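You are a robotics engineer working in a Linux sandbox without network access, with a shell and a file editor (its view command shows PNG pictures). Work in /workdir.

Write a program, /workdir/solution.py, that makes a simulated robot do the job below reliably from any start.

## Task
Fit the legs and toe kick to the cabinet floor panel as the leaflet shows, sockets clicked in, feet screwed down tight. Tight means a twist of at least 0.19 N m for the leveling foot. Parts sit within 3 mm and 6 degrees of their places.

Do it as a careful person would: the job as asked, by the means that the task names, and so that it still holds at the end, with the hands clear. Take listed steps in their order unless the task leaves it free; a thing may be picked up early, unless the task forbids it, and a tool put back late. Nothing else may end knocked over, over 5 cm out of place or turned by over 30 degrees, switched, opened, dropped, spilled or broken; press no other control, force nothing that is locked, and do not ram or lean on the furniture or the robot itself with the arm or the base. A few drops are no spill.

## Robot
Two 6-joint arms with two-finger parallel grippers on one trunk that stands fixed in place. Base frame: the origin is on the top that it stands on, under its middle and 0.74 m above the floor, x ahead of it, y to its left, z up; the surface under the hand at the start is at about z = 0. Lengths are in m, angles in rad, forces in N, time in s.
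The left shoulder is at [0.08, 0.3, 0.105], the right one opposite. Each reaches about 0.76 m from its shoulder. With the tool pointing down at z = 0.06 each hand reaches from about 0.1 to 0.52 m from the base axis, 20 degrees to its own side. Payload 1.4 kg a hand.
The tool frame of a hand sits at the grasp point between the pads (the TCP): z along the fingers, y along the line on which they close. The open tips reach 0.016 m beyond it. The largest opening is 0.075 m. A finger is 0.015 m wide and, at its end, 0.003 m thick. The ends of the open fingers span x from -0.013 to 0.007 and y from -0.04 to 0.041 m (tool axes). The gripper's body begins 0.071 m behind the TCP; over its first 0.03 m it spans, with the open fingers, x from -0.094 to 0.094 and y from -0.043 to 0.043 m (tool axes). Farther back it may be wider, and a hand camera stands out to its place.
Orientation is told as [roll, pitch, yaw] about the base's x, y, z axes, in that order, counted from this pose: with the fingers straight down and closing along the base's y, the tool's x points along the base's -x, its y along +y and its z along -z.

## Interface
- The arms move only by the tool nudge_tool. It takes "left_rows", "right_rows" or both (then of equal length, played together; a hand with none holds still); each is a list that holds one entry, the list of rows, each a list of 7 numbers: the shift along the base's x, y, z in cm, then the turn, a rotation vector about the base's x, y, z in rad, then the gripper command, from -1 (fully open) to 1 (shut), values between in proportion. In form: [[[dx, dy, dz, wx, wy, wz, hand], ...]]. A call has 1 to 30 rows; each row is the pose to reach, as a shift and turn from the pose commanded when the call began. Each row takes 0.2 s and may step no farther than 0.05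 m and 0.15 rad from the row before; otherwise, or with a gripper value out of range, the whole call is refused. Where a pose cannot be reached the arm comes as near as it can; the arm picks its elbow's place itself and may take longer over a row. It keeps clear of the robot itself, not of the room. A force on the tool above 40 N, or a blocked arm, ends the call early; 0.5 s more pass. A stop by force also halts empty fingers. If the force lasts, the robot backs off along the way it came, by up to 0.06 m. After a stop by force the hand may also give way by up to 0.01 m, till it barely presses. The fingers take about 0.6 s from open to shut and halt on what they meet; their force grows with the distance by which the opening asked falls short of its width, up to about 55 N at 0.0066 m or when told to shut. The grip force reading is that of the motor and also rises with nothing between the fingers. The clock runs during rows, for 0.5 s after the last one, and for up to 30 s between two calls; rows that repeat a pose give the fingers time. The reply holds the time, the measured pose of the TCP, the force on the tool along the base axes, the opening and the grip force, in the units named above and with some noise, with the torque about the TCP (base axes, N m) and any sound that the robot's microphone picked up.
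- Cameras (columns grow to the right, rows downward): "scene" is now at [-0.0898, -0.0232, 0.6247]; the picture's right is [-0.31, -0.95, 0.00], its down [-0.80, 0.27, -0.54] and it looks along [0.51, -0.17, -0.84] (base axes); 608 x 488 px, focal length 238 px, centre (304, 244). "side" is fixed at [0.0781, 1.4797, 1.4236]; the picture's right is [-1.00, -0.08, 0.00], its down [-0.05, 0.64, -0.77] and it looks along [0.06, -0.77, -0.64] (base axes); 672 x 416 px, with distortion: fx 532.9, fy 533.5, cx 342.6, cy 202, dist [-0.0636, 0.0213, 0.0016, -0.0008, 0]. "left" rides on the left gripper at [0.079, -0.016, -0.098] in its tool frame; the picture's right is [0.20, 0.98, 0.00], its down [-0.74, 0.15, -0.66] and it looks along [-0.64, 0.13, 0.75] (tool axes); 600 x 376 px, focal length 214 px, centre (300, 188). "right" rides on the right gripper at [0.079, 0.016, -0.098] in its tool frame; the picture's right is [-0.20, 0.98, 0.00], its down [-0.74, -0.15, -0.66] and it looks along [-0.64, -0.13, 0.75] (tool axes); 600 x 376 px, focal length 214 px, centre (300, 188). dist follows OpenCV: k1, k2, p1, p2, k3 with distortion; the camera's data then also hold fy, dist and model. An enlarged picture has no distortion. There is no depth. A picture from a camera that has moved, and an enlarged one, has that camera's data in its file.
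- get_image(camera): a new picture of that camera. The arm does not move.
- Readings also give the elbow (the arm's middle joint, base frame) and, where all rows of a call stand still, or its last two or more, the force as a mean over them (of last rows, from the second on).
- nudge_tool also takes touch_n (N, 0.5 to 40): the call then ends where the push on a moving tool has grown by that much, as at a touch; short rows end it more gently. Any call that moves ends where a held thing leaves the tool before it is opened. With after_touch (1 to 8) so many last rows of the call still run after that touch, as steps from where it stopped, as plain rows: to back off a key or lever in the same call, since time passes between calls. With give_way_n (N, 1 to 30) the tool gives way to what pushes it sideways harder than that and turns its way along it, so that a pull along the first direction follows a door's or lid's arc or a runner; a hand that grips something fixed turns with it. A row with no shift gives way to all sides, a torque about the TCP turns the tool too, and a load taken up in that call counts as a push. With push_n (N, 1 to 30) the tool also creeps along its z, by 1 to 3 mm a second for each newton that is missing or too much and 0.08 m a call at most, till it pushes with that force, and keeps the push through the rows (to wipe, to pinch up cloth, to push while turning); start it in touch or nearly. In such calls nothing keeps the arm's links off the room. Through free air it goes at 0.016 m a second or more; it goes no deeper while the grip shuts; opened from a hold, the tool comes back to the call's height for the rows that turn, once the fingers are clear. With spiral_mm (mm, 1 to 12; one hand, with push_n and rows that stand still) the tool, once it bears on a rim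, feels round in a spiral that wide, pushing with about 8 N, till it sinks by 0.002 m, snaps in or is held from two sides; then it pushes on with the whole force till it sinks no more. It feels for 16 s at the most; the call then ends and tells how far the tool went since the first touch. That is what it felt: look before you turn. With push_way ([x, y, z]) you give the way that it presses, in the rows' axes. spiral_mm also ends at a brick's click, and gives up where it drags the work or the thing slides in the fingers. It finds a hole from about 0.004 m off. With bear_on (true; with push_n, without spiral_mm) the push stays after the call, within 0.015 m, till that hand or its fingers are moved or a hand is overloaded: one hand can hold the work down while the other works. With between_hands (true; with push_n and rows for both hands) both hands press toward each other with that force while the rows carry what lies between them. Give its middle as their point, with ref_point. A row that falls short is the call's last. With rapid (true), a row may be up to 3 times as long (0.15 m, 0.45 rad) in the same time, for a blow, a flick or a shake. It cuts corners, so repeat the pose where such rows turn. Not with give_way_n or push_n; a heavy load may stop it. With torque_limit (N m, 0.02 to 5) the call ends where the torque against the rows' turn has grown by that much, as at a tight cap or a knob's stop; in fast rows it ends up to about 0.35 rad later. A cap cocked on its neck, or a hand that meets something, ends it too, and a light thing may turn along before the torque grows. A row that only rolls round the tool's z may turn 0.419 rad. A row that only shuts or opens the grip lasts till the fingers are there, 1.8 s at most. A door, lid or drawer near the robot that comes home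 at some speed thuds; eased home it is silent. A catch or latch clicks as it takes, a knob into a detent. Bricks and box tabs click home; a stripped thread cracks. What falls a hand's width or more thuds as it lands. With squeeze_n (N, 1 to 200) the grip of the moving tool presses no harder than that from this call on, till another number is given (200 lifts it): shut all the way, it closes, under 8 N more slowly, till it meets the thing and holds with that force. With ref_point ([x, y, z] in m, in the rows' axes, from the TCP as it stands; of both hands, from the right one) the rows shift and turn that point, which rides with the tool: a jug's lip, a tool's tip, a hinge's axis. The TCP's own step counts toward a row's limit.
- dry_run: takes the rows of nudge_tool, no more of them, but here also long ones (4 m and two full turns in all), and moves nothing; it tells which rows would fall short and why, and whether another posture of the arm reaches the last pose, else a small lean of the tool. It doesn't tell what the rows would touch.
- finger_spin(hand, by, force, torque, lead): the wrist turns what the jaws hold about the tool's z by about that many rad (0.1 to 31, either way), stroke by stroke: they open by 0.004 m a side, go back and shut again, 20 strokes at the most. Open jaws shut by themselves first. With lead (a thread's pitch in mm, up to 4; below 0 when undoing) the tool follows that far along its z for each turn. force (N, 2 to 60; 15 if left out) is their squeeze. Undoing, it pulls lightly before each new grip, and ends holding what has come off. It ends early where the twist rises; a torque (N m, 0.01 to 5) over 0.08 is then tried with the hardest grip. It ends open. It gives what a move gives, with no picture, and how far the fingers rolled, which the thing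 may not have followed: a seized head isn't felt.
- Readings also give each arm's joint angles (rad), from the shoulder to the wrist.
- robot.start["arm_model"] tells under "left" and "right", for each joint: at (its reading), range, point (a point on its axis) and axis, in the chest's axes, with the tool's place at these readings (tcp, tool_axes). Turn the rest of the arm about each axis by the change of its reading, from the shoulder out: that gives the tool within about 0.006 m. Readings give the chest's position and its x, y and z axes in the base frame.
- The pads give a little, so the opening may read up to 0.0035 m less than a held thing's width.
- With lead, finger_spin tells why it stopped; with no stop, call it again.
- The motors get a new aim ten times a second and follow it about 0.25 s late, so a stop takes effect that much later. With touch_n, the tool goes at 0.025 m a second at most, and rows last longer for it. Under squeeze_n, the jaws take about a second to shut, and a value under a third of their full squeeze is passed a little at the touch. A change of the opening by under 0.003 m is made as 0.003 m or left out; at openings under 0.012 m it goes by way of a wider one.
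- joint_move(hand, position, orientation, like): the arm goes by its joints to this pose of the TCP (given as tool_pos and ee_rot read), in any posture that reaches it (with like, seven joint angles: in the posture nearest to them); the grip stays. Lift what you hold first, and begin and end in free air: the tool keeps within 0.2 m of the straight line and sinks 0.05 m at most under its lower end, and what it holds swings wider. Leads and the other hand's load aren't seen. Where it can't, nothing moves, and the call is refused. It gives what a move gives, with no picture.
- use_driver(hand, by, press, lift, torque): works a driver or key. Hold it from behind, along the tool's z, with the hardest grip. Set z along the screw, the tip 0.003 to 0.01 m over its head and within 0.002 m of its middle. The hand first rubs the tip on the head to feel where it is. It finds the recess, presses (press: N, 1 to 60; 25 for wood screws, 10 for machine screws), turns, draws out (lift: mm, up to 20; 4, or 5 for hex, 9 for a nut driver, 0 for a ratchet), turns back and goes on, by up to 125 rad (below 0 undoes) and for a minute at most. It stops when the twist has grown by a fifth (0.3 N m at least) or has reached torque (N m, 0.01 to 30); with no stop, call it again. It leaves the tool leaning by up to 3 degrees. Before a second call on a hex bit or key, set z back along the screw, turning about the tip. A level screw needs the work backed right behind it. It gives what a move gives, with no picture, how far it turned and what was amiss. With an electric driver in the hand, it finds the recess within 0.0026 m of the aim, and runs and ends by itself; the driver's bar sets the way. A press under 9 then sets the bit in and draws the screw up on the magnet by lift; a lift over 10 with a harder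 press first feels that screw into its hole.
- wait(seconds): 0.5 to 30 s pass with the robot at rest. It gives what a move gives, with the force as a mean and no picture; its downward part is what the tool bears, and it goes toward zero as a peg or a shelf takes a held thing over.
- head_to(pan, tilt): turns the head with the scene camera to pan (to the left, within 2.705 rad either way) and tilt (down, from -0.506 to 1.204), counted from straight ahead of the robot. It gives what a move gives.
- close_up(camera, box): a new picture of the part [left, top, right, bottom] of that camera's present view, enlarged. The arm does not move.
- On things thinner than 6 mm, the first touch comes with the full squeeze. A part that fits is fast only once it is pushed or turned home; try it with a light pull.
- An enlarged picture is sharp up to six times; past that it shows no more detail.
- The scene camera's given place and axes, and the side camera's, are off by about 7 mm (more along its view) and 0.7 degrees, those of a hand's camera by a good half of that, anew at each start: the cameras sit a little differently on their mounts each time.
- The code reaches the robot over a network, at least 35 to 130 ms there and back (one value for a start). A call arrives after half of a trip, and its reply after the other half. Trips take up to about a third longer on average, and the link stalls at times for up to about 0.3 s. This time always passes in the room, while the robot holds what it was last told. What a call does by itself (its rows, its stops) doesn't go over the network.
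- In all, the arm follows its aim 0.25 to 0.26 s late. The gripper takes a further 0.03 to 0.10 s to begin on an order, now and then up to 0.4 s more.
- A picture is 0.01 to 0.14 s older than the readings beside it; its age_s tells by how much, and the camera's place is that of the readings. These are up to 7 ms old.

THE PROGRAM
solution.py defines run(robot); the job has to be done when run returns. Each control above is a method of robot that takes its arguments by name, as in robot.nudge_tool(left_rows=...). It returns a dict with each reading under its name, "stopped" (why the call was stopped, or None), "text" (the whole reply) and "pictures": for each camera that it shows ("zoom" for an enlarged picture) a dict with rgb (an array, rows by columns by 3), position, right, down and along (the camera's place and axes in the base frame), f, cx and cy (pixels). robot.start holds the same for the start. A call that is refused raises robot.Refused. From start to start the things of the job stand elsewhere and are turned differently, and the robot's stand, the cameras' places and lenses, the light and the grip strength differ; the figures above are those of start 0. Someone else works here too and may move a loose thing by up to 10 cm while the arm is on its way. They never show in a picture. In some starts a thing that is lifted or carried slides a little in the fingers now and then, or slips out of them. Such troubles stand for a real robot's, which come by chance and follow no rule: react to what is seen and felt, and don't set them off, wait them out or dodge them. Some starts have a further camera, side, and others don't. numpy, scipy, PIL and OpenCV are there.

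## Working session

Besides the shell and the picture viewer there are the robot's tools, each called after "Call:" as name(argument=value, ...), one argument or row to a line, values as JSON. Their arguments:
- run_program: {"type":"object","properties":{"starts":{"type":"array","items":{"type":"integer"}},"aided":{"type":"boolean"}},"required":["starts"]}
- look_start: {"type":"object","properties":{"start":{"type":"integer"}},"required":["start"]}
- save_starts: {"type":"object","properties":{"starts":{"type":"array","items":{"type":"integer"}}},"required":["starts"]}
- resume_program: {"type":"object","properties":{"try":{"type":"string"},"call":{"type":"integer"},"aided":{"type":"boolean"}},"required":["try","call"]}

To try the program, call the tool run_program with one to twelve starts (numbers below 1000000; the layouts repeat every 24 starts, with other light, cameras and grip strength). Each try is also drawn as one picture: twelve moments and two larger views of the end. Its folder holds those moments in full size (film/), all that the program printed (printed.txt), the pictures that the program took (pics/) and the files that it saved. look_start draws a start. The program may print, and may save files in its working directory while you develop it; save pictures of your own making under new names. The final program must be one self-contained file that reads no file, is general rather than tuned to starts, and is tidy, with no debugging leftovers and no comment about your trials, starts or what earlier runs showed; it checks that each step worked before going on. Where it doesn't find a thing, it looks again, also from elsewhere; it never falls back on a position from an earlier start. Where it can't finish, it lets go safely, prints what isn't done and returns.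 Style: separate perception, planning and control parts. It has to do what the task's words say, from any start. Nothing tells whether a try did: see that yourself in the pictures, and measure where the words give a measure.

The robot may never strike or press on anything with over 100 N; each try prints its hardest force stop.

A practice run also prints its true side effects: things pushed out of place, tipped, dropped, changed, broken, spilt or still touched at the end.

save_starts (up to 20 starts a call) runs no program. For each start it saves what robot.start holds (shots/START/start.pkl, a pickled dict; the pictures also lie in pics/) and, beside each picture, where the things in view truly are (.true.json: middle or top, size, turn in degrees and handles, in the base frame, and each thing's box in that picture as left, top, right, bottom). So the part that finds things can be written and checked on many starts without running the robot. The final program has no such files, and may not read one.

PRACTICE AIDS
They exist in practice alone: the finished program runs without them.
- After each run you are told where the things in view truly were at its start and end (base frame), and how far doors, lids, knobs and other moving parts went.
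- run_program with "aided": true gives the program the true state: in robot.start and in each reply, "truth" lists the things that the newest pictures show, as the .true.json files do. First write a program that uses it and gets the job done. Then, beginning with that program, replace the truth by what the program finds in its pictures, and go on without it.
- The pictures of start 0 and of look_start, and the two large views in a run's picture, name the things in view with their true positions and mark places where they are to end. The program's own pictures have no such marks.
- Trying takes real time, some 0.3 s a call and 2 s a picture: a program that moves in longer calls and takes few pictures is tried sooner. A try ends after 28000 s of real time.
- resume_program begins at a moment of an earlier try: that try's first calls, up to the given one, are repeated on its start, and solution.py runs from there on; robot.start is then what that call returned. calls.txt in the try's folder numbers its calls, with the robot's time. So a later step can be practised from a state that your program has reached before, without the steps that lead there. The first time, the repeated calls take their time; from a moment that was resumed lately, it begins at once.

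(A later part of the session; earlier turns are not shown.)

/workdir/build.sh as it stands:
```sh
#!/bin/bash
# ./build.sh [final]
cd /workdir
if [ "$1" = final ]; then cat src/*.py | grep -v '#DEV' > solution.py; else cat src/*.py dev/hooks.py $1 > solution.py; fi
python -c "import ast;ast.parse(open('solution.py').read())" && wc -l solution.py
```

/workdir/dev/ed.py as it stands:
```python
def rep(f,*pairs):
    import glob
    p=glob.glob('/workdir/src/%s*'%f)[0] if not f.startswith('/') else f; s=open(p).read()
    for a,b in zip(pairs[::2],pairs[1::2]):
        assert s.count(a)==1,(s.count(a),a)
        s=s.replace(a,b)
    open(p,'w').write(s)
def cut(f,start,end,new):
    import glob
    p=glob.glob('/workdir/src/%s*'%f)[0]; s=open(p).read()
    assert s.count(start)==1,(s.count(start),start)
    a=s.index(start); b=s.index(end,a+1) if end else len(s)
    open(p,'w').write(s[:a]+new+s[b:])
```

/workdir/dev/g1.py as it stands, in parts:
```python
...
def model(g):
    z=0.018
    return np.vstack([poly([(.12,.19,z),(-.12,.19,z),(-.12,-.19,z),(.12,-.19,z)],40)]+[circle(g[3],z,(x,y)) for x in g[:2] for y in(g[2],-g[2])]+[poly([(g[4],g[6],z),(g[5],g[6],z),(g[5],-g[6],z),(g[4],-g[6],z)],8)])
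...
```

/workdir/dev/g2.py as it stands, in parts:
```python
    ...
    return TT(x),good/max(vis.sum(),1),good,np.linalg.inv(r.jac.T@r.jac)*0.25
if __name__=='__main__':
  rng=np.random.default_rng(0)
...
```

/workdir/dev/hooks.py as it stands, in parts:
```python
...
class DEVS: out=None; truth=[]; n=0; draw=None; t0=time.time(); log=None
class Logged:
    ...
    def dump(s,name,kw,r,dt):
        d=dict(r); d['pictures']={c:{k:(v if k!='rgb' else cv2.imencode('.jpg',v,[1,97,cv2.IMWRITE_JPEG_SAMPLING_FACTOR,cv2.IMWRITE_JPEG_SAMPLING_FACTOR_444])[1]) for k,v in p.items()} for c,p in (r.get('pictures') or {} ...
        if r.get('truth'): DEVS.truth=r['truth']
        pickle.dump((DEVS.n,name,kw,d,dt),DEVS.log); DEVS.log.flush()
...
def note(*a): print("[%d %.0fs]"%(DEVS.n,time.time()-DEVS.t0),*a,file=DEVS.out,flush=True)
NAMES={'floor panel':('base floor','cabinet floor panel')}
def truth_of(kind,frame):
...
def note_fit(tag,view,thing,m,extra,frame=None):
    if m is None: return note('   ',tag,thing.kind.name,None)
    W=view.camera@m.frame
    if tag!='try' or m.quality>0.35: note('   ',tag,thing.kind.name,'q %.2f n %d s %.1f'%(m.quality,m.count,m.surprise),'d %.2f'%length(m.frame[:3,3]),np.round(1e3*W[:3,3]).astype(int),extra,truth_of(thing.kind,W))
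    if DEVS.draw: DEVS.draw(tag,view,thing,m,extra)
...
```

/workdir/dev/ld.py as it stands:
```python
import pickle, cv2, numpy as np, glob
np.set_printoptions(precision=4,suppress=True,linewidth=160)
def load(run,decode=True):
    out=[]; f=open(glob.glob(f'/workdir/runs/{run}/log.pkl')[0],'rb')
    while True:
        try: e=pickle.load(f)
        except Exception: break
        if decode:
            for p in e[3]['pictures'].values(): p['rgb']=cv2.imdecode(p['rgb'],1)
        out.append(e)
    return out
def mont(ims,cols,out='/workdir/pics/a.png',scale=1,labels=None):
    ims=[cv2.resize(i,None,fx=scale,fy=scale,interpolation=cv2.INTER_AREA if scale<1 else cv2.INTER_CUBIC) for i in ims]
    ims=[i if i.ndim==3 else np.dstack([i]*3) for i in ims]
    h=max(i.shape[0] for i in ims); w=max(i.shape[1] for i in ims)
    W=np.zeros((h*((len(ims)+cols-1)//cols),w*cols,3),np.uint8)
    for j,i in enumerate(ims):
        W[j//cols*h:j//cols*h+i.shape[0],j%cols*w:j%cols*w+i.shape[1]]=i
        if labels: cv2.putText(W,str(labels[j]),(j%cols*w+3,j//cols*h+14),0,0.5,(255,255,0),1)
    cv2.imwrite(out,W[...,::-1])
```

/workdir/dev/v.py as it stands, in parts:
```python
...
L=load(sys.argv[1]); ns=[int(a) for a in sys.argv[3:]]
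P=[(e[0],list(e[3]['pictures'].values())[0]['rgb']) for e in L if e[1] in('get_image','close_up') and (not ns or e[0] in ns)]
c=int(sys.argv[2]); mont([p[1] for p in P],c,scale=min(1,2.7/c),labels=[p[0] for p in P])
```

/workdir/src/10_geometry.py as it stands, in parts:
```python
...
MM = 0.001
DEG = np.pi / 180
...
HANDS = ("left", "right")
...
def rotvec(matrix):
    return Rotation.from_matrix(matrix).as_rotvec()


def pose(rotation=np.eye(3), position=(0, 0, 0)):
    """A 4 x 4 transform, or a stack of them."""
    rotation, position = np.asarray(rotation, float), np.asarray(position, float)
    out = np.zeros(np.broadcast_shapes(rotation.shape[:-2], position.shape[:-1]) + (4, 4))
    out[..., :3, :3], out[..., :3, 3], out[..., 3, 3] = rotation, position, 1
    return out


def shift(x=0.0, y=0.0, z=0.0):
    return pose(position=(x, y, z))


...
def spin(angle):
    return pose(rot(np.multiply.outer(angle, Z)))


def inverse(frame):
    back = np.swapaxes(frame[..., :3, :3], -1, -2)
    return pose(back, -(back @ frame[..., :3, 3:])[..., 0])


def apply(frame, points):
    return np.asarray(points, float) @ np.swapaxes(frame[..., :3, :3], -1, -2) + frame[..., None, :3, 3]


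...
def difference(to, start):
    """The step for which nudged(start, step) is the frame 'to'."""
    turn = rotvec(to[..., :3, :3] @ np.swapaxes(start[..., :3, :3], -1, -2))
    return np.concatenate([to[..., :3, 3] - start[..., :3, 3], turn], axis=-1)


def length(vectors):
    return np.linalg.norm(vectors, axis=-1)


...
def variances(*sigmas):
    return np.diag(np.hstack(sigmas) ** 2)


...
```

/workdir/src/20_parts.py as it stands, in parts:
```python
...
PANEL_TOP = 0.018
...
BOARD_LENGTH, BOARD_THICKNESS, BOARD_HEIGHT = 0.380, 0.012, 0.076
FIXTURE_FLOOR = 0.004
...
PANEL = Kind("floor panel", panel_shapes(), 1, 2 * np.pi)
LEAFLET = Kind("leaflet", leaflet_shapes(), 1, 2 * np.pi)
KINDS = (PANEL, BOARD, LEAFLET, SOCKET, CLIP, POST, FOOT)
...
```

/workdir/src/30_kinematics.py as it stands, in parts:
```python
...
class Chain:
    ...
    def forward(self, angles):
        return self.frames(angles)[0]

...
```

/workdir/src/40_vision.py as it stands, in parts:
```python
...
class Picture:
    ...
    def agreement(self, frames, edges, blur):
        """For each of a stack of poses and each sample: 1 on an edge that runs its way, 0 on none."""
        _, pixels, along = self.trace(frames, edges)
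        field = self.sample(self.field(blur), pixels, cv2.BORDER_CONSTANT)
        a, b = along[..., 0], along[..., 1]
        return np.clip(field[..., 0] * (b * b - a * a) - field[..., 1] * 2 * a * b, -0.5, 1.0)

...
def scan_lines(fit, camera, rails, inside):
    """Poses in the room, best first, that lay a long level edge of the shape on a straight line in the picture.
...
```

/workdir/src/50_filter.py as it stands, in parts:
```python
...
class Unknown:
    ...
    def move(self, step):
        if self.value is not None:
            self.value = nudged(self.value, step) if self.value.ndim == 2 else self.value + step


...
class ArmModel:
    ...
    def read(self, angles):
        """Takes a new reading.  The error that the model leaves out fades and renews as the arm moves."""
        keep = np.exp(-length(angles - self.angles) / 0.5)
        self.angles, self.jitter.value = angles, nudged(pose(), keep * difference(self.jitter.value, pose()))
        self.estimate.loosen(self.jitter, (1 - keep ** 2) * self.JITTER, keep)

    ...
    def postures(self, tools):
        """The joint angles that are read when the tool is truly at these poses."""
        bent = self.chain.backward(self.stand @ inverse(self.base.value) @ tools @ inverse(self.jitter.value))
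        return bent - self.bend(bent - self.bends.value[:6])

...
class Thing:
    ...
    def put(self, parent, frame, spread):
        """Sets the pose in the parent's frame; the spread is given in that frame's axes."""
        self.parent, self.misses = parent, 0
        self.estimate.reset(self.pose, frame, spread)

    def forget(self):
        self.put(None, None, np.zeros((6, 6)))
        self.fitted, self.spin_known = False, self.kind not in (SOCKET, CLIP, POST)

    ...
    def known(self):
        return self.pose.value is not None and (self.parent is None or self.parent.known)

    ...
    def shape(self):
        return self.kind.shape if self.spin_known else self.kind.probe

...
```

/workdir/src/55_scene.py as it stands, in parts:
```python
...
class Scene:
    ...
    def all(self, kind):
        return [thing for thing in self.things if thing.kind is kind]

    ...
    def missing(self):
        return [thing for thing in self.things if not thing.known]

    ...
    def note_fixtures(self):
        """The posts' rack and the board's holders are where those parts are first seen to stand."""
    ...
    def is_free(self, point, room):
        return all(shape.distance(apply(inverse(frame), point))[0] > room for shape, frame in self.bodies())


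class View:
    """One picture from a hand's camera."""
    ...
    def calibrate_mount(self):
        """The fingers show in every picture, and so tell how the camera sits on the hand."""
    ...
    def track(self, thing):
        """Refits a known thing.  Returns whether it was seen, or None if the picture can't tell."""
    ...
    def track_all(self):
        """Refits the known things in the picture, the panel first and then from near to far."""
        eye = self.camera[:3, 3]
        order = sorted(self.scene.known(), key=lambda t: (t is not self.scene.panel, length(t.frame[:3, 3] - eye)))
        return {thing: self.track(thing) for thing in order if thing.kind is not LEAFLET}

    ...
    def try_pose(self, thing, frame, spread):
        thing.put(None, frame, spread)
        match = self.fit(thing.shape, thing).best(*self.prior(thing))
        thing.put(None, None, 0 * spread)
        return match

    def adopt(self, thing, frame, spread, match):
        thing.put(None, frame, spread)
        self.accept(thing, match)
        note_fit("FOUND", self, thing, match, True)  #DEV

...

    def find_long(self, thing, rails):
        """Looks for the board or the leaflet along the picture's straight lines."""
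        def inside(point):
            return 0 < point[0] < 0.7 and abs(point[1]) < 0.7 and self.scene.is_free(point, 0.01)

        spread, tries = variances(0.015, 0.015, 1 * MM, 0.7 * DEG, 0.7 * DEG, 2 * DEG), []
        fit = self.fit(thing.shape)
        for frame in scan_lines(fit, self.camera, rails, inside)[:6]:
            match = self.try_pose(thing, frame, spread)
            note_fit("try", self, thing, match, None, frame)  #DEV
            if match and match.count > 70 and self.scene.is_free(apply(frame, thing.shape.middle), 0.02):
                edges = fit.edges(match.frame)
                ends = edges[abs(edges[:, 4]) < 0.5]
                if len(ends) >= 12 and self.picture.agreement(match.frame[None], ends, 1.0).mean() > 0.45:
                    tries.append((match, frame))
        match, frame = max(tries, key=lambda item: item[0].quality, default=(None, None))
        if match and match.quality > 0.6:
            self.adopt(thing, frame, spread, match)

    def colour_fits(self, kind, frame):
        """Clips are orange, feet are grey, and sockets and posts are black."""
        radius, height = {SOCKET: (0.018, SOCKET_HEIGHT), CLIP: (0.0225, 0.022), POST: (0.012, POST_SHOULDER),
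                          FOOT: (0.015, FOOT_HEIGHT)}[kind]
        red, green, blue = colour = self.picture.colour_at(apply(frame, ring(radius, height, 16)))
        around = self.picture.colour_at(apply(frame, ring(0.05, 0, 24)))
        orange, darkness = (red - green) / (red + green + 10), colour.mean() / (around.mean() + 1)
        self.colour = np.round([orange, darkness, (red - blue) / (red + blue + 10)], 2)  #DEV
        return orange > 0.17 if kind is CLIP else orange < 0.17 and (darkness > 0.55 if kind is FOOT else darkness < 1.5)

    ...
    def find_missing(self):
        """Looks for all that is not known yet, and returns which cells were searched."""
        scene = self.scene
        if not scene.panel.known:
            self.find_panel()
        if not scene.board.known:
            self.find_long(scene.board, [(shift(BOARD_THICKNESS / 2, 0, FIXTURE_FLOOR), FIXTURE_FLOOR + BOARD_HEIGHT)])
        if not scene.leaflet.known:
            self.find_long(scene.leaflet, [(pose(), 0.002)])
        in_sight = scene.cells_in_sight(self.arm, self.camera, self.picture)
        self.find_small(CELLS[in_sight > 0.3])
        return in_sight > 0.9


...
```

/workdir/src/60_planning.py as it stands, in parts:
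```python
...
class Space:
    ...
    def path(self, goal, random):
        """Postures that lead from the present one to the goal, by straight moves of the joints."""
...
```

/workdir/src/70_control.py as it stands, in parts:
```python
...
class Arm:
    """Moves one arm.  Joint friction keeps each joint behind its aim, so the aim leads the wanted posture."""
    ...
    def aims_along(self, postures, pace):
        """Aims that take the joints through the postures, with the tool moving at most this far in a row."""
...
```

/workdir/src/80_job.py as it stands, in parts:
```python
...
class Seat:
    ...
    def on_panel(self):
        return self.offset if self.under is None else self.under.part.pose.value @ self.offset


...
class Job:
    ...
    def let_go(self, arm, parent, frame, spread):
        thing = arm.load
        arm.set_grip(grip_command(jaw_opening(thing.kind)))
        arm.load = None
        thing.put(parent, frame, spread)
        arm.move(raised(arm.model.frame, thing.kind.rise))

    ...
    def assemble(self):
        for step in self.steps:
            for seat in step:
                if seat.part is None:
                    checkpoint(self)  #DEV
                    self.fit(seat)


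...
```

View /workdir/pics/a.png

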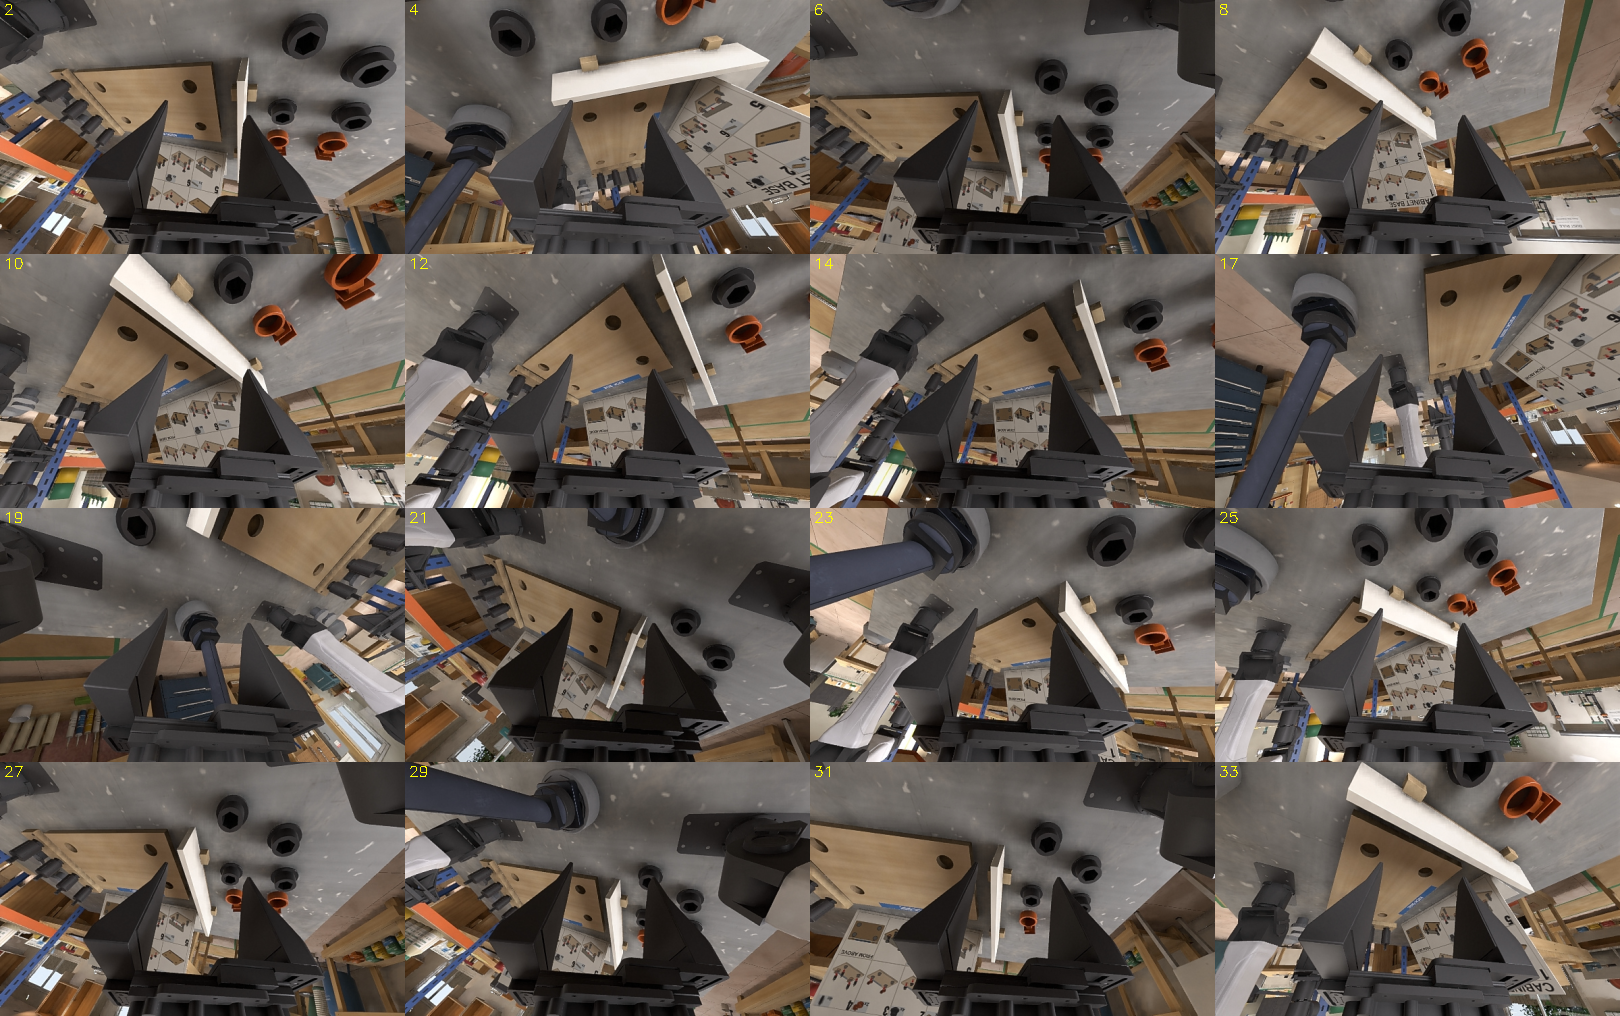

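```bash
cd /workdir; cat > /tmp/e.py <<'E'
import sys; sys.path.insert(0,'/workdir/dev')
from ed import *
rep('55','''        if not scene.board.known:
            self.find_long(scene.board, [(shift(BOARD_THICKNESS / 2, 0, FIXTURE_FLOOR), FIXTURE_FLOOR + BOARD_HEIGHT)])
        if not scene.leaflet.known:
            self.find_long(scene.leaflet, [(pose(), 0.002)])
''','''        if not scene.panel.known:
            self.find_long(scene.panel, [(shift(x), PANEL_TOP) for x in (-0.12, 0.12)], 0.68, 170)
        if not scene.board.known:
            rest = shift(BOARD_THICKNESS / 2, 0, FIXTURE_FLOOR)
            self.find_long(scene.board, [(rest, FIXTURE_FLOOR + BOARD_HEIGHT)], 0.68, 130)
        if scene.leaflet.known and self.track(scene.leaflet) is False:
            scene.leaflet.forget()
        if scene.panel.known and not scene.leaflet.known:
            self.find_long(scene.leaflet, [(pose(), 0.002)], 0.68, 70)
''')
cut('55','    def find_long','    def colour_fits','''    def find_long(self, thing, rails, least_quality, least_count):
        """Looks for a big thing along the picture's straight lines; one of its ends has to show as well."""
        def inside(point):
            return 0 < point[0] < 0.7 and abs(point[1]) < 0.7 and self.scene.is_free(point, 0.01)

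        def plausible(frame):
            faces_robot = thing.kind is not LEAFLET or frame[:2, 0] @ frame[:2, 3] > 0.6 * length(frame[:2, 3])
            spine = thing.shape.middle * (1, 0, 0.2) + np.outer(np.linspace(-0.17, 0.17, 7), Y)
            return faces_robot and all(self.scene.is_free(point, 0.005) for point in apply(frame, spine))

        spread = variances(0.015, 0.015, 0.5 * MM, 0.3 * DEG, 0.3 * DEG, 2.5 * DEG)
        fit, tries = self.fit(thing.shape), []
        for frame in itertools.islice(filter(plausible, scan_lines(fit, self.camera, rails, inside)[:40]), 6):
            match = self.try_pose(thing, frame, spread)
            note_fit("try", self, thing, match, None, frame)  #DEV
            if match and match.count >= least_count and match.quality > least_quality:
                edges = fit.edges(match.frame)
                ends = edges[abs(edges[:, 4]) < 0.5]
                if len(ends) >= 12 and self.picture.agreement(match.frame[None], ends, 1.0).mean() > 0.55:
                    tries.append((match, frame))
        if tries:
            match, frame = max(tries, key=lambda item: item[0].quality)
            self.adopt(thing, frame, spread, match)

''')
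E
python /tmp/e.py; ./build.sh; cat > dev/replay.py <<'E'
# replays the survey pictures of a run through the present perception
import sys,glob
from ld import *
exec(''.join(open(f).read() for f in sorted(glob.glob('/workdir/src/*.py'))+['/workdir/dev/hooks.py']))
def replay(run,upto=10**9,verbose=True):
    L=load(run); st=L[0][3]; sc=Scene(st); DEVS.out=sys.stdout if verbose else open('/dev/null','w')
    for h in HANDS: View(sc,h,st['pictures'][h]).calibrate_mount()
    for n,name,kw,r,dt in L[1:]:
        DEVS.n=n; DEVS.truth=r.get('truth') or DEVS.truth
        if n>upto or not sc.missing(): break
        if name=='get_image':
            h=kw['camera']; v=View(sc,h,r['pictures'][h]); v.track_all(); v.find_missing()
    return sc
if __name__=='__main__': replay(sys.argv[1],int(sys.argv[2]))
E
cd dev; python replay.py 010_start1 14 | grep -E 'panel|leaflet' | cut -c1-130
```

```text
1757 solution.py
[2 1s]     try floor panel q 0.82 n 260 s 0.3 d 0.45 [ 304 -174    8] None err [ 4.4 -3.6  7.8] yaw 0.7 tilt 0/1.0
[2 1s]     try floor panel q 0.44 n 260 s 3.0 d 0.52 [ 321 -249  -23] None err [ 21.2 -79.8 -23. ] yaw 2.1 tilt 0/2.1
[2 1s]     try floor panel q 0.43 n 260 s 2.5 d 0.51 [ 319 -240  -12] None err [ 18.8 -70.1 -12.3] yaw 2.2 tilt 0/3.9
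[2 2s]     try floor panel q 0.82 n 260 s 0.4 d 0.45 [ 304 -174    8] None err [ 4.4 -3.6  7.8] yaw 0.7 tilt 0/1.0
[2 2s]     try floor panel q 0.43 n 260 s 22.7 d 0.49 [ 383 -118  -36] None err [ 83.9  52.5 -36.4] yaw 89.4 tilt 0/6.2
[2 2s]     FOUND floor panel q 0.82 n 260 s 0.4 d 0.45 [ 303 -172    0] True err [ 2.9 -1.5  0. ] yaw 0.5 tilt 0/0.0
[2 3s]     try leaflet q 0.50 n 110 s 4.3 d 0.62 [ 306 -404   -1] None 
[2 3s]     try leaflet q 0.50 n 110 s 2.1 d 0.62 [ 306 -404   -1] None 
[2 3s]     try leaflet q 0.75 n 47 s 0.1 d 0.55 [502 -97   0] None 
[2 3s]     try leaflet q 0.56 n 49 s 0.2 d 0.58 [ 520 -128    0] None 
[2 3s]     try leaflet q 0.45 n 130 s 3.7 d 0.37 [ 181 -128    1] None 
[2 3s]     try leaflet q 0.69 n 77 s 2.3 d 0.63 [523 427  -2] None 
[4 7s]     track floor panel q 0.77 n 260 s 2.3 d 0.48 [ 304 -171   -2] True err [ 4.2 -1.3 -1.7] yaw 0.4 tilt 0/0.9
[4 7s]     try leaflet q 0.78 n 98 s 2.5 d 0.55 [ 495 -181    1] None 
[4 7s]     try leaflet q 0.41 n 111 s 3.5 d 0.65 [ 714 -114    2] None 
[4 7s]     try leaflet q 0.36 n 22 s 4.0 d 0.57 [  24 -235    0] None 
[4 7s]     FOUND leaflet q 0.78 n 98 s 2.5 d 0.55 [ 495 -181    1] True 
[6 8s]     track floor panel q 0.82 n 260 s 2.5 d 0.48 [ 302 -173    0] True err [ 2.1 -3.2 -0.1] yaw 0.2 tilt 0/0.3
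[6 8s]     track leaflet q 0.71 n 49 s 2.5 d 0.61 [ 495 -183    0] True 
[8 9s]     track floor panel q 0.78 n 260 s 2.3 d 0.55 [ 306 -172   -1] True 
[8 9s]     track leaflet q 0.83 n 53 s 1.1 d 0.63 [ 493 -183    0] True 
[10 10s]     track floor panel q 0.81 n 260 s 2.6 d 0.45 [ 302 -174    1] True err [ 1.6 -3.6  0.9] yaw 0.1 tilt 0/0.1
[10 10s]     track leaflet q 0.84 n 55 s 0.9 d 0.54 [ 495 -183    0] True 
[12 11s]     track floor panel q 0.80 n 260 s 1.1 d 0.44 [ 302 -173    0] True err [ 1.7 -3.5 -0.4] yaw 0.1 tilt 0/0.2
[12 11s]     track leaflet q 0.82 n 94 s 3.8 d 0.56 [ 493 -184    1] True 
[14 12s]     track floor panel q 0.81 n 260 s 2.1 d 0.46 [ 302 -174    0] True err [ 2.  -4.   0.4] yaw 0.2 tilt 0/0.1
[14 12s]     track leaflet q 0.82 n 85 s 4.4 d 0.59 [ 494 -184    1] True 
```

Call:
run_program(
  starts=[1],
  aided=true,
)

```text
start 1: the program crashed; ended at 40 s after 18 calls; force stops 0; side effects: none; picture: runs/011_start1/film.png
truly, at the start (base frame, m): leg post middle [0.21, -0.425, 0.057], turned -90.0 degrees; leg post middle [0.28, -0.425, 0.057], turned -90.0 degrees; leg post middle [0.35, -0.425, 0.057], turned -90.0 degrees; leg post middle [0.42, -0.425, 0.057], turned -90.0 degrees; kick board clip middle [0.399, 0.171, 0.015], turned -74.0 degrees; kick board clip middle [0.392, 0.279, 0.015], turned -89.0 degrees; toe kick board middle [0.365, 0.08, 0.042], turned 0.0 degrees; leg socket middle [0.149, 0.159, 0.019], turned -90.0 degrees; leveling foot middle [0.113, -0.508, 0.02], turned -76.0 degrees; leg socket middle [0.195, 0.249, 0.019], turned -96.0 degrees; leveling foot middle [0.109, -0.594, 0.02], turned -56.0 degrees; leg socket middle [0.285, 0.158, 0.019], turned -79.0 degrees; leveling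 foot middle [0.378, -0.549, 0.02], turned -77.0 degrees; leg socket middle [0.289, 0.273, 0.019], turned -31.0 degrees; leveling foot middle [0.264, -0.51, 0.02], turned -72.0 degrees; screw box middle [0.358, -0.891, 0.238], turned -86.0 degrees
truly, at the end (base frame, m): leg post middle [0.21, -0.425, 0.057], turned -90.0 degrees; leg post middle [0.28, -0.425, 0.057], turned -90.0 degrees; leg post middle [0.35, -0.425, 0.057], turned -90.0 degrees; leg post middle [0.42, -0.425, 0.057], turned -90.0 degrees; kick board clip middle [0.399, 0.171, 0.015], turned -74.0 degrees; kick board clip middle [0.392, 0.279, 0.015], turned -89.0 degrees; toe kick board middle [0.365, 0.08, 0.042], turned 0.0 degrees; leg socket middle [0.149, 0.159, 0.019], turned -90.0 degrees; leveling foot middle [0.113, -0.508, 0.02], turned -76.0 degrees; leg socket middle [0.195, 0.249, 0.019], turned -96.0 degrees; leveling foot middle [0.109, -0.594, 0.02], turned -56.0 degrees; leg socket middle [0.285, 0.158, 0.019], turned -79.0 degrees; leveling foot middle [0.378, -0.549, 0.02], turned -77.0 degrees; leg socket middle [0.289, 0.273, 0.019], turned -31.0 degrees; leveling foot middle [0.264, -0.51, 0.02], turned -72.0 degrees; cabinet floor panel middle [0.3, -0.17, 0.009], turned -90.0 degrees
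Traceback (most recent call last):
  File "solution.py", line 1699, in run
    job.assemble()
    ~~~~~~~~~~~~^^
  File "solution.py", line 1681, in assemble
    self.fit(seat)
    ~~~~~~~~^^^^^^
  File "solution.py", line 1656, in fit
    carry = plan_fitting(self.scene, loose, panel.frame @ seat.on_panel)
  File "solution.py", line 1368, in plan_fitting
    direct = min((plan_carry(scene, hand, thing, goal) for hand in HANDS for thing in things), key=lambda c: c.cost)
  File "solution.py", line 1368, in <genexpr>
    direct = min((plan_carry(scene, hand, thing, goal) for hand in HANDS for thing in things), key=lambda c: c.cost)
                  ~~~~~~~~~~^^^^^^^^^^^^^^^^^^^^^^^^^^
  File "solution.py", line 1327, in plan_carry
    costs = grip_costs(scene, hand, thing, thing.frame)
  File "solution.py", line 1309, in grip_costs
    costs = pose_costs(space, frame @ grips, kind.rise)
  File "solution.py", line 1293, in pose_costs
    postures = space.arm.postures(raised(flat, np.array([[0], [0.5], [1]]) * rise))
  File "solution.py", line 825, in postures
    bent = self.chain.backward(self.stand @ inverse(self.base.value) @ tools @ inverse(self.jitter.value))
  File "solution.py", line 423, in backward
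    local = spin(-bearing)[..., :3, :3] @ hand[..., :3, :3]
            ~~~~^^^^^^^^^^
  File "solution.py", line 57, in spin
    return pose(rot(np.multiply.outer(angle, Z)))
                ~~~^^^^^^^^^^^^^^^^^^^^^^^^^^^^^
  File "solution.py", line 33, in rot
    return cv2.Rodrigues(vector)[0] if vector.ndim == 1 else Rotation.from_rotvec(vector).as_matrix()
                                                             ~~~~~~~~~~~~~~~~~~~~^^^^^^^^
  File "scipy/spatial/transform/_rotation.pyx", line 1280, in scipy.spatial.transform._rotation.Rotation.from_rotvec
ValueError: Expected `rot_vec` to have shape (3,) or (N, 3), got (3, 324, 3)
```

```bash
cd /workdir; cat > /tmp/e.py <<'E'
import sys; sys.path.insert(0,'/workdir/dev')
from ed import *
rep('10','''    return cv2.Rodrigues(vector)[0] if vector.ndim == 1 else Rotation.from_rotvec(vector).as_matrix()
''','''    return Rotation.from_rotvec(vector.reshape(-1, 3)).as_matrix().reshape(vector.shape + (3,))
''','''    return Rotation.from_matrix(matrix).as_rotvec()
''','''    return Rotation.from_matrix(matrix.reshape(-1, 3, 3)).as_rotvec().reshape(matrix.shape[:-1])
''')
E
python /tmp/e.py; cat > dev/mock.py <<'E'
# planning-only rehearsal on the saved starts
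import sys,glob,json,pickle
from ld import *
exec(''.join(open(f).read() for f in sorted(glob.glob('/workdir/src/*.py'))+['/workdir/dev/hooks.py']))
def checkpoint(*a,**k): pass
def note_move(*a): pass
class FakeView:
    def __init__(s,sc): s.sc=sc
    def track_all(s): return {t:True for t in s.sc.things}
    def track(s,t): return True
    def find_spin(s,t): t.spin_known=True
class FR:
    def __init__(s,st): s.start=st
STAT=dict(rows=0,calls=0)
def follow(self,postures,pace=0.035,grips=None,**o):
    aims=self.aims_along(postures,pace); T=self.chain.forward(np.vstack([self.aim,aims])); d=difference(T[1:],T[:-1])
    assert length(d[:,:3]).max()<.05 and length(d[:,3:]).max()<.15,(length(d[:,:3]).max(),length(d[:,3:]).max())
    STAT['rows']+=len(aims); STAT['calls']+=1
    self.aim=aims[-1]; self.model.angles=postures[-1]
    if grips is not None: self.model.opening=(1-grips)/2*.075
def set_grip(self,c,**o):
    near=min((t for t in self.scene.known() if t.kind.width),key=lambda t:length(apply(t.frame,t.kind.grip_height*Z)[0]-self.model.frame[:3,3]))
    self.model.opening=near.kind.width if c>.99 else (1-c)/2*.075
Arm.follow=follow; Arm.set_grip=set_grip; Arm.look=lambda s,zoom_on=None: FakeView(s.scene)
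def push_home(self,arm,seat,turn):
    thing,panel=arm.load,self.scene.panel
    arm.move(panel.frame@seat.on_panel@turn@inverse(thing.pose.value))
    self.let_go(arm,panel,seat.on_panel@turn,np.zeros((6,6))); thing.fitted,seat.part=True,thing
Job.push_home=push_home
def make(s):
    st=pickle.load(open(f'/workdir/shots/{s}/start.pkl','rb')); job=Job(FR(st)); sc=job.scene; th={}
    for f in glob.glob(f'/workdir/shots/{s}/pics/*.true.json'):
        for t in json.load(open(f))['things']: th[(t['name'],tuple(t['centre']))]=t
    post0=min(k[1] for k in th if k[0]=='leg post')
    for t in th.values():
        k={'cabinet floor panel':PANEL,'base floor':PANEL,'cabinet base leaflet':LEAFLET}.get(t['name']) or next((k for k in KINDS if k.name==t['name']),None)
        b=next((x for x in sc.missing() if x.kind is k),None)
        if b is None: continue
        b.put(None,shift(*t['centre'])@spin((t['yaw']+90)*DEG)@shift(*-k.shape.middle),np.zeros((6,6))); b.spin_known=True
    if not sc.panel.known: sc.panel.put(None,shift(post0[0]+.09,post0[1]+.255),np.zeros((6,6)))
    if not sc.leaflet.known: sc.leaflet.put(None,sc.panel.frame@shift(.19),np.zeros((6,6)))
    sc.note_fixtures(); return job
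if __name__=='__main__':
  for s in map(int,sys.argv[2:]):
    DEVS.out=sys.stdout if sys.argv[1]=='v' else open('/tmp/mock.txt','w')
    job=make(s); t=time.time(); STAT.update(rows=0,calls=0); miss=[t.kind.name for t in job.scene.missing()]
    try: job.assemble(); res='ok'
    except Setback as e: res='SETBACK '+str(e)
    DEVS.out.flush(); print(s,miss,res,sum(x.part is not None for st in job.steps for x in st),STAT,'%.0fs'%(time.time()-t))
E
cd dev; python mock.py v 1 | grep -vE 'gripped|over|mount'
```

```text
[0 1s] CARRY left leg socket [ 0.285  0.158 -0.   ] [ 0.355 -0.035  0.008] True 3.2438588913323114 [-5.2355  9.0681 59.8418]
[0 2s] CARRY right leg socket [0.149 0.159 0.   ] [ 0.355 -0.305  0.008] True 4.251231151453446 [ 15.6935 -15.6935  89.0025]
[0 3s] CARRY left leg socket [0.289 0.273 0.   ] [ 0.225 -0.035  0.008] True 3.1417915506883913 [-3.4905  9.5901 39.8967]
[0 4s] CARRY right leg socket [0.195 0.249 0.   ] [ 0.225 -0.305  0.008] True 6.459470658106076 [ 17.4345 -37.3884  47.9009]
[0 5s] CARRY left kick board clip [0.3778 0.2788 0.    ] [ 0.355 -0.035  0.022] True 7.544186289510623 [ -2.6179  -9.7703 -29.9231]
[0 6s] CARRY right kick board clip [ 0.3853  0.1671 -0.    ] [ 0.355 -0.305  0.022] True 15.340958855071872 [ -3.4905 -39.8967  -9.5901]
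[0 8s] CARRY right leg post [ 0.28   -0.425   0.0045] [ 0.355 -0.035  0.021] True 1.8371086053758732 [ -3.4905 -19.7957 -19.7957]
[0 8s] CARRY right leg post [ 0.42   -0.425   0.0045] [ 0.355 -0.305  0.021] True 1.6650444004500966 [ -1.7453 -19.949   -9.8982]
[0 9s] CARRY right leg post [ 0.35   -0.425   0.0045] [ 0.225 -0.035  0.021] True 1.3515476538678446 [ -8.7243 -18.7094 -49.4781]
[0 9s] CARRY right leg post [ 0.21   -0.425   0.0045] [ 0.225 -0.305  0.021] True 3.467811250760497 [-13.9527 -16.6282 -79.1297]
[0 10s] CARRY right toe kick board [0.365 0.08  0.004] [ 0.3982 -0.17    0.025 ] True 4.450175953631478 [-15.6935 -15.6935 -89.0025]
[0 11s] CARRY right leveling foot [ 0.378 -0.549  0.   ] [ 0.355 -0.035  0.103] True 1.8699188268243 [  1.7453 -19.949    9.8982]
[0 13s] CARRY right leveling foot [ 0.264 -0.51   0.   ] [ 0.355 -0.305  0.103] True 2.1430903039729365 [ -24.372    -8.8707 -138.2207]
[0 14s] CARRY right leveling foot [ 0.109 -0.594  0.   ] [ 0.225 -0.035  0.103] True 2.015182798675709 [ -29.5432   -2.5847 -167.548 ]
[0 18s] CARRY right leveling foot [ 0.113 -0.508  0.   ] [ 0.225 -0.305  0.103] True 3.435272326347306 [ -27.824    -4.9061 -157.7975]
1 [] ok 15 {'rows': 862, 'calls': 189} 19s
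```

```bash
cd /workdir; ./build.sh; cd dev; (python mock.py q 0 2 3 4 5 6 7 8 9 10 11 12 13 14 15 16 17 18 19 20 21 22 23 > /tmp/mockall.txt 2>&1 &)
```

```text
1757 solution.py
```

Call:
run_program(
  starts=[1],
  aided=true,
)

```text
start 1: the program crashed; ended at 248 s after 193 calls; force stops 0; side effects: base clip0 is still touched; picture: runs/012_start1/film.png
truly, at the start (base frame, m): leg post middle [0.21, -0.425, 0.057], turned -90.0 degrees; leg post middle [0.28, -0.425, 0.057], turned -90.0 degrees; leg post middle [0.35, -0.425, 0.057], turned -90.0 degrees; leg post middle [0.42, -0.425, 0.057], turned -90.0 degrees; kick board clip middle [0.399, 0.171, 0.015], turned -74.0 degrees; kick board clip middle [0.392, 0.279, 0.015], turned -89.0 degrees; toe kick board middle [0.365, 0.08, 0.042], turned 0.0 degrees; leg socket middle [0.149, 0.159, 0.019], turned -90.0 degrees; leveling foot middle [0.113, -0.508, 0.02], turned -76.0 degrees; leg socket middle [0.195, 0.249, 0.019], turned -96.0 degrees; leveling foot middle [0.109, -0.594, 0.02], turned -56.0 degrees; leg socket middle [0.285, 0.158, 0.019], turned -79.0 degrees; leveling foot middle [0.378, -0.549, 0.02], turned -77.0 degrees; leg socket middle [0.289, 0.273, 0.019], turned -31.0 degrees; leveling foot middle [0.264, -0.51, 0.02], turned -72.0 degrees; screw box middle [0.358, -0.891, 0.238], turned -86.0 degrees
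truly, at the end (base frame, m): leg post middle [0.21, -0.425, 0.057], turned -90.0 degrees; leg post middle [0.28, -0.425, 0.057], turned -90.0 degrees; leg post middle [0.35, -0.425, 0.057], turned -90.0 degrees; leg post middle [0.42, -0.425, 0.057], turned -90.0 degrees; kick board clip middle [0.392, 0.175, 0.015], turned -75.0 degrees; kick board clip middle [0.366, -0.032, 0.061], turned -90.0 degrees; toe kick board middle [0.365, 0.08, 0.042], turned 0.0 degrees; leg socket middle [0.352, -0.305, 0.027], turned 150.0 degrees; leveling foot middle [0.113, -0.508, 0.02], turned -76.0 degrees; leg socket middle [0.224, -0.305, 0.03], turned 148.0 degrees; leveling foot middle [0.109, -0.594, 0.02], turned -56.0 degrees; leg socket middle [0.354, -0.034, 0.027], turned -90.0 degrees; leveling foot middle [0.378, -0.549, 0.02], turned -77.0 degrees; leg socket middle [0.224, -0.034, 0.027], turned -90.0 degrees; leveling foot middle [0.264, -0.51, 0.02], turned -72.0 degrees; cabinet floor panel middle [0.298, -0.169, 0.009], turned -90.0 degrees
Traceback (most recent call last):
  File "solution.py", line 1699, in run
    job.assemble()
    ~~~~~~~~~~~~^^
  File "solution.py", line 1681, in assemble
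    self.fit(seat)
    ~~~~~~~~^^^^^^
  File "solution.py", line 1659, in fit
    self.pick(carry)
    ~~~~~~~~~^^^^^^^
  File "solution.py", line 1606, in pick
    raise Setback(f"the fingers missed the {kind.name}")
<run_path>.Setback: the fingers missed the kick board clip
```

```bash
cd /workdir; cat /tmp/mockall.txt; awk '/CARRY/{c++} c==1' runs/012_start1/out.txt | grep -vE 'track (toe|kick|leg post|leveling)' | cut -c1-230; grep -E 'pushed|CARRY|gripped|over' runs/012_start1/out.txt | cut -c1-150
```

```text
0 [] ok 15 {'rows': 912, 'calls': 200} 21s
2 [] SETBACK no free path 10 {'rows': 617, 'calls': 131} 34s
3 [] ok 15 {'rows': 911, 'calls': 198} 34s
4 [] ok 15 {'rows': 883, 'calls': 201} 23s
5 [] ok 15 {'rows': 962, 'calls': 209} 26s
6 [] ok 15 {'rows': 894, 'calls': 197} 25s
7 [] ok 15 {'rows': 896, 'calls': 197} 32s
8 [] ok 15 {'rows': 901, 'calls': 199} 24s
9 [] ok 15 {'rows': 836, 'calls': 194} 29s
10 [] ok 15 {'rows': 857, 'calls': 196} 21s
11 [] ok 15 {'rows': 755, 'calls': 187} 16s
Traceback (most recent call last):
  File "/workdir/dev/mock.py", line 47, in <module>
    try: job.assemble(); res='ok'
         ~~~~~~~~~~~~^^
  File "<string>", line 1681, in assemble
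  File "<string>", line 1656, in fit
  File "<string>", line 1368, in plan_fitting
ValueError: min() iterable argument is empty
[26 62s] CARRY left leg socket [ 0.29  0.16 -0.  ] [ 0.36 -0.03  0.01] True 3.2102413775125123 [-5.24  9.07 59.84]
[27 63s]   move right t 59.5 tool [ 189.  -452.7  200.3] lead [ -8   6  -5   4   2 -10] F [ 0.4  3.3 -5.8] T [-0.09, -0.14, -0.08] w 0.0751  
[28 64s]   move left t 61.2 tool [287.3 157.5  81.2] lead [ -4   3  15 -15 -11 -15] F [-0.5 -0.7  2.5] T [0.11, 0.03, -0.05] w 0.0641  
[29 65s]     track leg socket q 0.77 n 105 s 9.5 d 0.20 [285 161   1] True err [0.1 2.8 0.8] yaw -11.0 tilt 0/0.3
[29 65s]     track leg socket q 0.77 n 108 s 1.5 d 0.24 [150 158   0] True err [ 1.2 -1.3 -0.1] yaw 0.1 tilt 0/0.2
[29 65s]     track leg socket q 0.81 n 93 s 1.1 d 0.26 [196 249   0] True err [0.8 0.4 0.5] yaw 6.0 tilt 0/0.1
[29 65s]     track leg socket q 0.64 n 65 s 1.5 d 0.26 [291 275   0] True err [1.9 2.2 0.3] yaw 1.0 tilt 0/0.1
[30 66s]     track leg socket q 0.71 n 105 s 2.3 d 0.20 [288 159   0] True err [2.6 0.8 0.3] yaw -11.0 tilt 0/0.1
[30 66s] spin leg socket 0.178
[30 66s]     track leg socket q 0.80 n 142 s 1.5 d 0.20 [288 159   0] True err [2.6 0.8 0.2] yaw 0.9 tilt 0/0.1
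[31 67s]   move left t 63.1 tool [287.7 156.8  54.3] lead [ -5 -10  14 -12  -8  -7] F [-0.8 -1.9  0.2] T [0.11, -0.03, -0.09] w 0.0641  
[32 67s]     track leg socket q 0.69 n 139 s 2.0 d 0.18 [288 159   0] True err [3.  1.2 0.4] yaw 0.9 tilt 0/0.1
[32 67s]     track leg socket q 0.80 n 108 s 1.3 d 0.22 [150 158   0] True err [ 1.3 -1.3  0.3] yaw 0.1 tilt 0/0.1
[32 67s]     track leg socket q 0.66 n 70 s 4.6 d 0.24 [291 275   1] True err [1.7 2.1 0.5] yaw 1.0 tilt 0/0.0
[32 67s]     track leg socket q 0.80 n 45 s 0.2 d 0.24 [196 249   0] True err [0.9 0.5 0.2] yaw 6.0 tilt 0/0.0
[33 68s]   move left t 64.4 tool [286.9 156.8  37.4] lead [ -5   9  12 -13  -9 -14] F [-0.7 -0.8  3. ] T [0.09, 0.12, -0.01] w 0.0641  
[34 70s]   move left t 66.1 tool [287.2 156.6  37.3] lead [ -5  10  11 -10  -9 -15] F [-0.7  0.5  2.3] T [0.14, -0.02, 0.01] w 0.0389  
[34 70s] gripped 0.0389 0.04
[35 71s]   move left t 67.5 tool [287.5 157.1  82.3] lead [ -4 -11 -11  12  -9 -13] F [-1.7  0.7 -4.2] T [0.02, -0.15, 0.02] w 0.0389  
[36 74s]   move left t 69.3 tool [359.7 143.9 133.3] lead [ 5  2 -4 10 11  3] F [-5.6  1.1 -3.7] T [-0.14, -0.12, -0.08] w 0.0389  
[37 75s]   move left t 70.7 tool [380.6  30.1 135.9] lead [  5  15 -16  15 -12 -14] F [-5.   2.4 -1.9] T [0.04, -0.07, 0.12] w 0.0389  
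[38 77s]   move left t 71.9 tool [359.4 -34.7  94.1] lead [  6  20 -15  14  -9  -4] F [-5.3  3.6 -1.2] T [0.04, -0.01, 0.1] w 0.0389  
[39 77s]     track floor panel q 0.92 n 186 s 8.9 d 0.22 [ 303 -170    0] True err [ 3.1 -0.3  0.4] yaw 0.4 tilt 0/0.1
[39 77s]     track leg socket q 0.81 n 110 s 0.2 d 0.16 [363 -33  58] True err [4.3 1.4 0.5] yaw 0.9 tilt 1/1.0
[40 78s]     track leg socket q 0.86 n 110 s 0.3 d 0.16 [362 -33  57] True err [4.2 1.1 0.5] yaw 0.9 tilt 1/1.0
[41 80s]   move left t 73.6 tool [358.1 -34.5  59.9] lead [ 7 19 -5  1 -5 -7] F [ 1.1 -0.4  3. ] T [0.11, 0.11, 0.08] w 0.0389  
[42 81s]   move left t 74.4 tool [359.1 -35.7  62.4] lead [ 6 13 -5  6 -4 -5] F [-5.7  4.8 -2.9] T [-0.06, -0.1, 0.01] w 0.0389  
[43 81s]   move left t 75.2 tool [359.9 -36.3  61.6] lead [ 6 12 13 -8 -5  2] F [ 4.  -3.2  2.1] T [0.13, 0.08, -0.04] w 0.0389  
[44 82s]   move left t 76.0 tool [357.5 -35.1  60.3] lead [ 5 10 11  4 -5 -3] F [ 3.5 -2.5  1.7] T [0.05, -0.04, 0.02] w 0.0389  
[45 83s]     track floor panel q 0.92 n 174 s 2.2 d 0.19 [ 305 -170    2] True err [ 5.  -0.2  1.5] yaw 0.5 tilt 0/0.1
[45 83s]     track leg socket q 0.80 n 110 s 0.2 d 0.16 [359 -33  23] True err [4.  0.8 0. ] yaw 0.6 tilt 0/0.2
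[46 84s]     track leg socket q 0.85 n 110 s 0.3 d 0.16 [359 -33  23] True err [3.9 0.6 0.8] yaw 0.6 tilt 0/0.3
[47 85s]   move left t 77.2 tool [358.7 -35.6  60.2] lead [  6 -13  12 -12  -5  -4] F [-3.1  4.1 -1.8] T [0.02, -0.07, 0.01] w 0.0389  
[48 86s]   move left t 78.0 tool [358.8 -35.7  60.2] lead [  6 -12  10 -10  -6  -4] F [ 0.6 -0.6 -0.4] T [0.06, -0.06, 0.05] w 0.0389  
[49 87s]   move left t 78.8 tool [358.7 -35.7  60.4] lead [  5 -12  11 -10  -6  -4] F [ 1.2 -0.2 -0.6] T [0.03, 0.01, 0.06] w 0.0389  
[50 88s]   move left t 79.6 tool [358.7 -35.7  60.4] lead [  6 -12  10  -9  -5  -4] F [ 0.3 -0.4 -0.9] T [0.06, -0.01, 0.03] w 0.0389  
[50 88s] over [ 0.75  0.71 -0.05 -1.42  0.73  2.38]
[50 88s] checkpoint 50 ['arm', 'seat', 'turn']
[51 89s]   move left t 80.7 tool [359.2 -35.5  57.9] lead [   9   74  180 -242   -7   -1] F [-1.8  1.2 -1.6] T [-0.03, -0.02, 0.0] w 0.0389 {'touch_n': 5} stopped in row 1 (left hand): the force on the tool changed by as much as w
[51 89s] pushed 5 [ 1.36  0.96 11.46 -0.55 -1.92  2.65]
[52 92s]   move left t 82.9 tool [358.9 -35.   50.1] lead [   9   78  148 -214   19    4] F [-5.   4.5 -2.4] T [-0.14, -0.01, 0.02] w 0.0389 {'touch_n': 15} stopped in row 7 (left hand): the force on the tool changed by as much as
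[52 92s] pushed 15 [  0.61   0.88   3.67 -16.33   8.81   7.39]
[53 97s]   move left t 86.5 tool [357.8 -34.5  45.9] lead [  11  105  114 -190   27    7] F [0.8 0.5 1. ] T [0.18, 0.2, -0.09] w 0.0389 {'touch_n': 25} stopped in row 14 (left hand): the force on the tool changed by as much as was
[53 97s] pushed 25 [ -0.51   0.07  -0.59 -49.69  10.03  10.32]
[54 98s]   move left t 87.7 tool [357.9 -34.4  45.7] lead [ 0  0  0  0 -2  0] F [-2.2  2.4 -0.9] T [0.01, 0.02, -0.05] w 0.0638  
[55 99s]   move left t 89.0 tool [357.6 -34.4  84.7] lead [  0 -15 -28  29  -1   0] F [ 4.3 -4.  -2.1] T [-0.12, -0.09, -0.02] w 0.0638  
[56 100s]     track floor panel q 0.91 n 194 s 6.1 d 0.21 [ 305 -169    2] True err [5.  0.6 2. ] yaw 0.6 tilt 0/0.1
[56 100s]     track leg socket q 0.86 n 142 s 3.5 d 0.20 [359 -34   9] True err [5.  0.6 0.2] yaw -0.2 tilt 1/0.8
[56 100s] checkpoint 56 []
[26 62s] CARRY left leg socket [ 0.29  0.16 -0.  ] [ 0.36 -0.03  0.01] True 3.2102413775125123 [-5.24  9.07 59.84]
[34 70s] gripped 0.0389 0.04
[50 88s] over [ 0.75  0.71 -0.05 -1.42  0.73  2.38]
[51 89s] pushed 5 [ 1.36  0.96 11.46 -0.55 -1.92  2.65]
[52 92s] pushed 15 [  0.61   0.88   3.67 -16.33   8.81   7.39]
[53 97s] pushed 25 [ -0.51   0.07  -0.59 -49.69  10.03  10.32]
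[56 100s] CARRY right leg socket [0.15 0.16 0.  ] [ 0.36 -0.3   0.01] True 4.175254391014365 [ 15.69 -15.69  89.  ]
[72 115s] gripped 0.0391 0.04
[88 139s] over [ 0.24  0.61 -0.41  0.51  2.42  4.57]
[89 141s] pushed 5 [ 0.71  0.16  6.3  -1.13 -4.6   3.01]
[90 144s] pushed 15 [ 0.69  0.21  3.35 -2.11 -6.37  2.96]
[91 147s] pushed 25 [-0.67 -0.85 -1.15 -2.09 -6.42 -3.02]
[94 150s] CARRY left leg socket [0.29 0.28 0.  ] [ 0.23 -0.04  0.01] True 3.0826371976581335 [-8.72  7.32 99.72]
[104 160s] gripped 0.0386 0.04
[119 181s] over [0.23 1.07 1.92 3.55 4.31 0.37]
[120 183s] pushed 5 [ 0.9   0.91 10.89  2.85  3.63  5.36]
[121 186s] pushed 15 [-0.14  0.61  3.65 -6.46 12.79  7.43]
[122 190s] pushed 25 [ -1.63  -0.06  -0.96 -32.97  33.47  20.61]
[125 193s] CARRY right leg socket [0.2  0.25 0.  ] [ 0.23 -0.31  0.01] True 6.338641020491931 [ 17.43 -37.39  47.9 ]
[139 207s] gripped 0.038 0.04
[149 224s] over [-0.67 -0.46 -0.63 -2.22  7.94 -4.5 ]
[150 225s] pushed 5 [-1.06 -0.53  6.75 -4.05 11.72 -4.39]
[151 227s] pushed 15 [ -0.52  -0.69   4.83 -10.04   9.88   1.65]
[152 230s] pushed 25 [  1.5   -3.87   0.97 -36.34   1.64   8.32]
[155 234s] CARRY left kick board clip [ 0.38  0.28 -0.  ] [ 0.36 -0.03  0.02] True 7.842058924307197 [ -2.62  -9.77 -29.92]
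[164 243s] gripped 0.0476 0.049
[179 261s] over [ 1.63 -0.42  3.33 -3.4  -7.52  1.54]
[180 262s] pushed 5 [ 1.   -0.84 28.82 -1.66 -8.45  1.96]
[181 265s] pushed 15 [ -0.1    1.37  25.64 -21.45 -21.69   2.48]
[182 271s] pushed 25 [ -1.15   2.46  23.43 -44.25 -41.27   3.53]
[185 276s] CARRY left kick board clip [ 0.39  0.17 -0.  ] [ 0.12 -0.04  0.  ] False 13.760196806261462 [  0.   0. 130.]
[193 285s] gripped 0.0603 0.049
```

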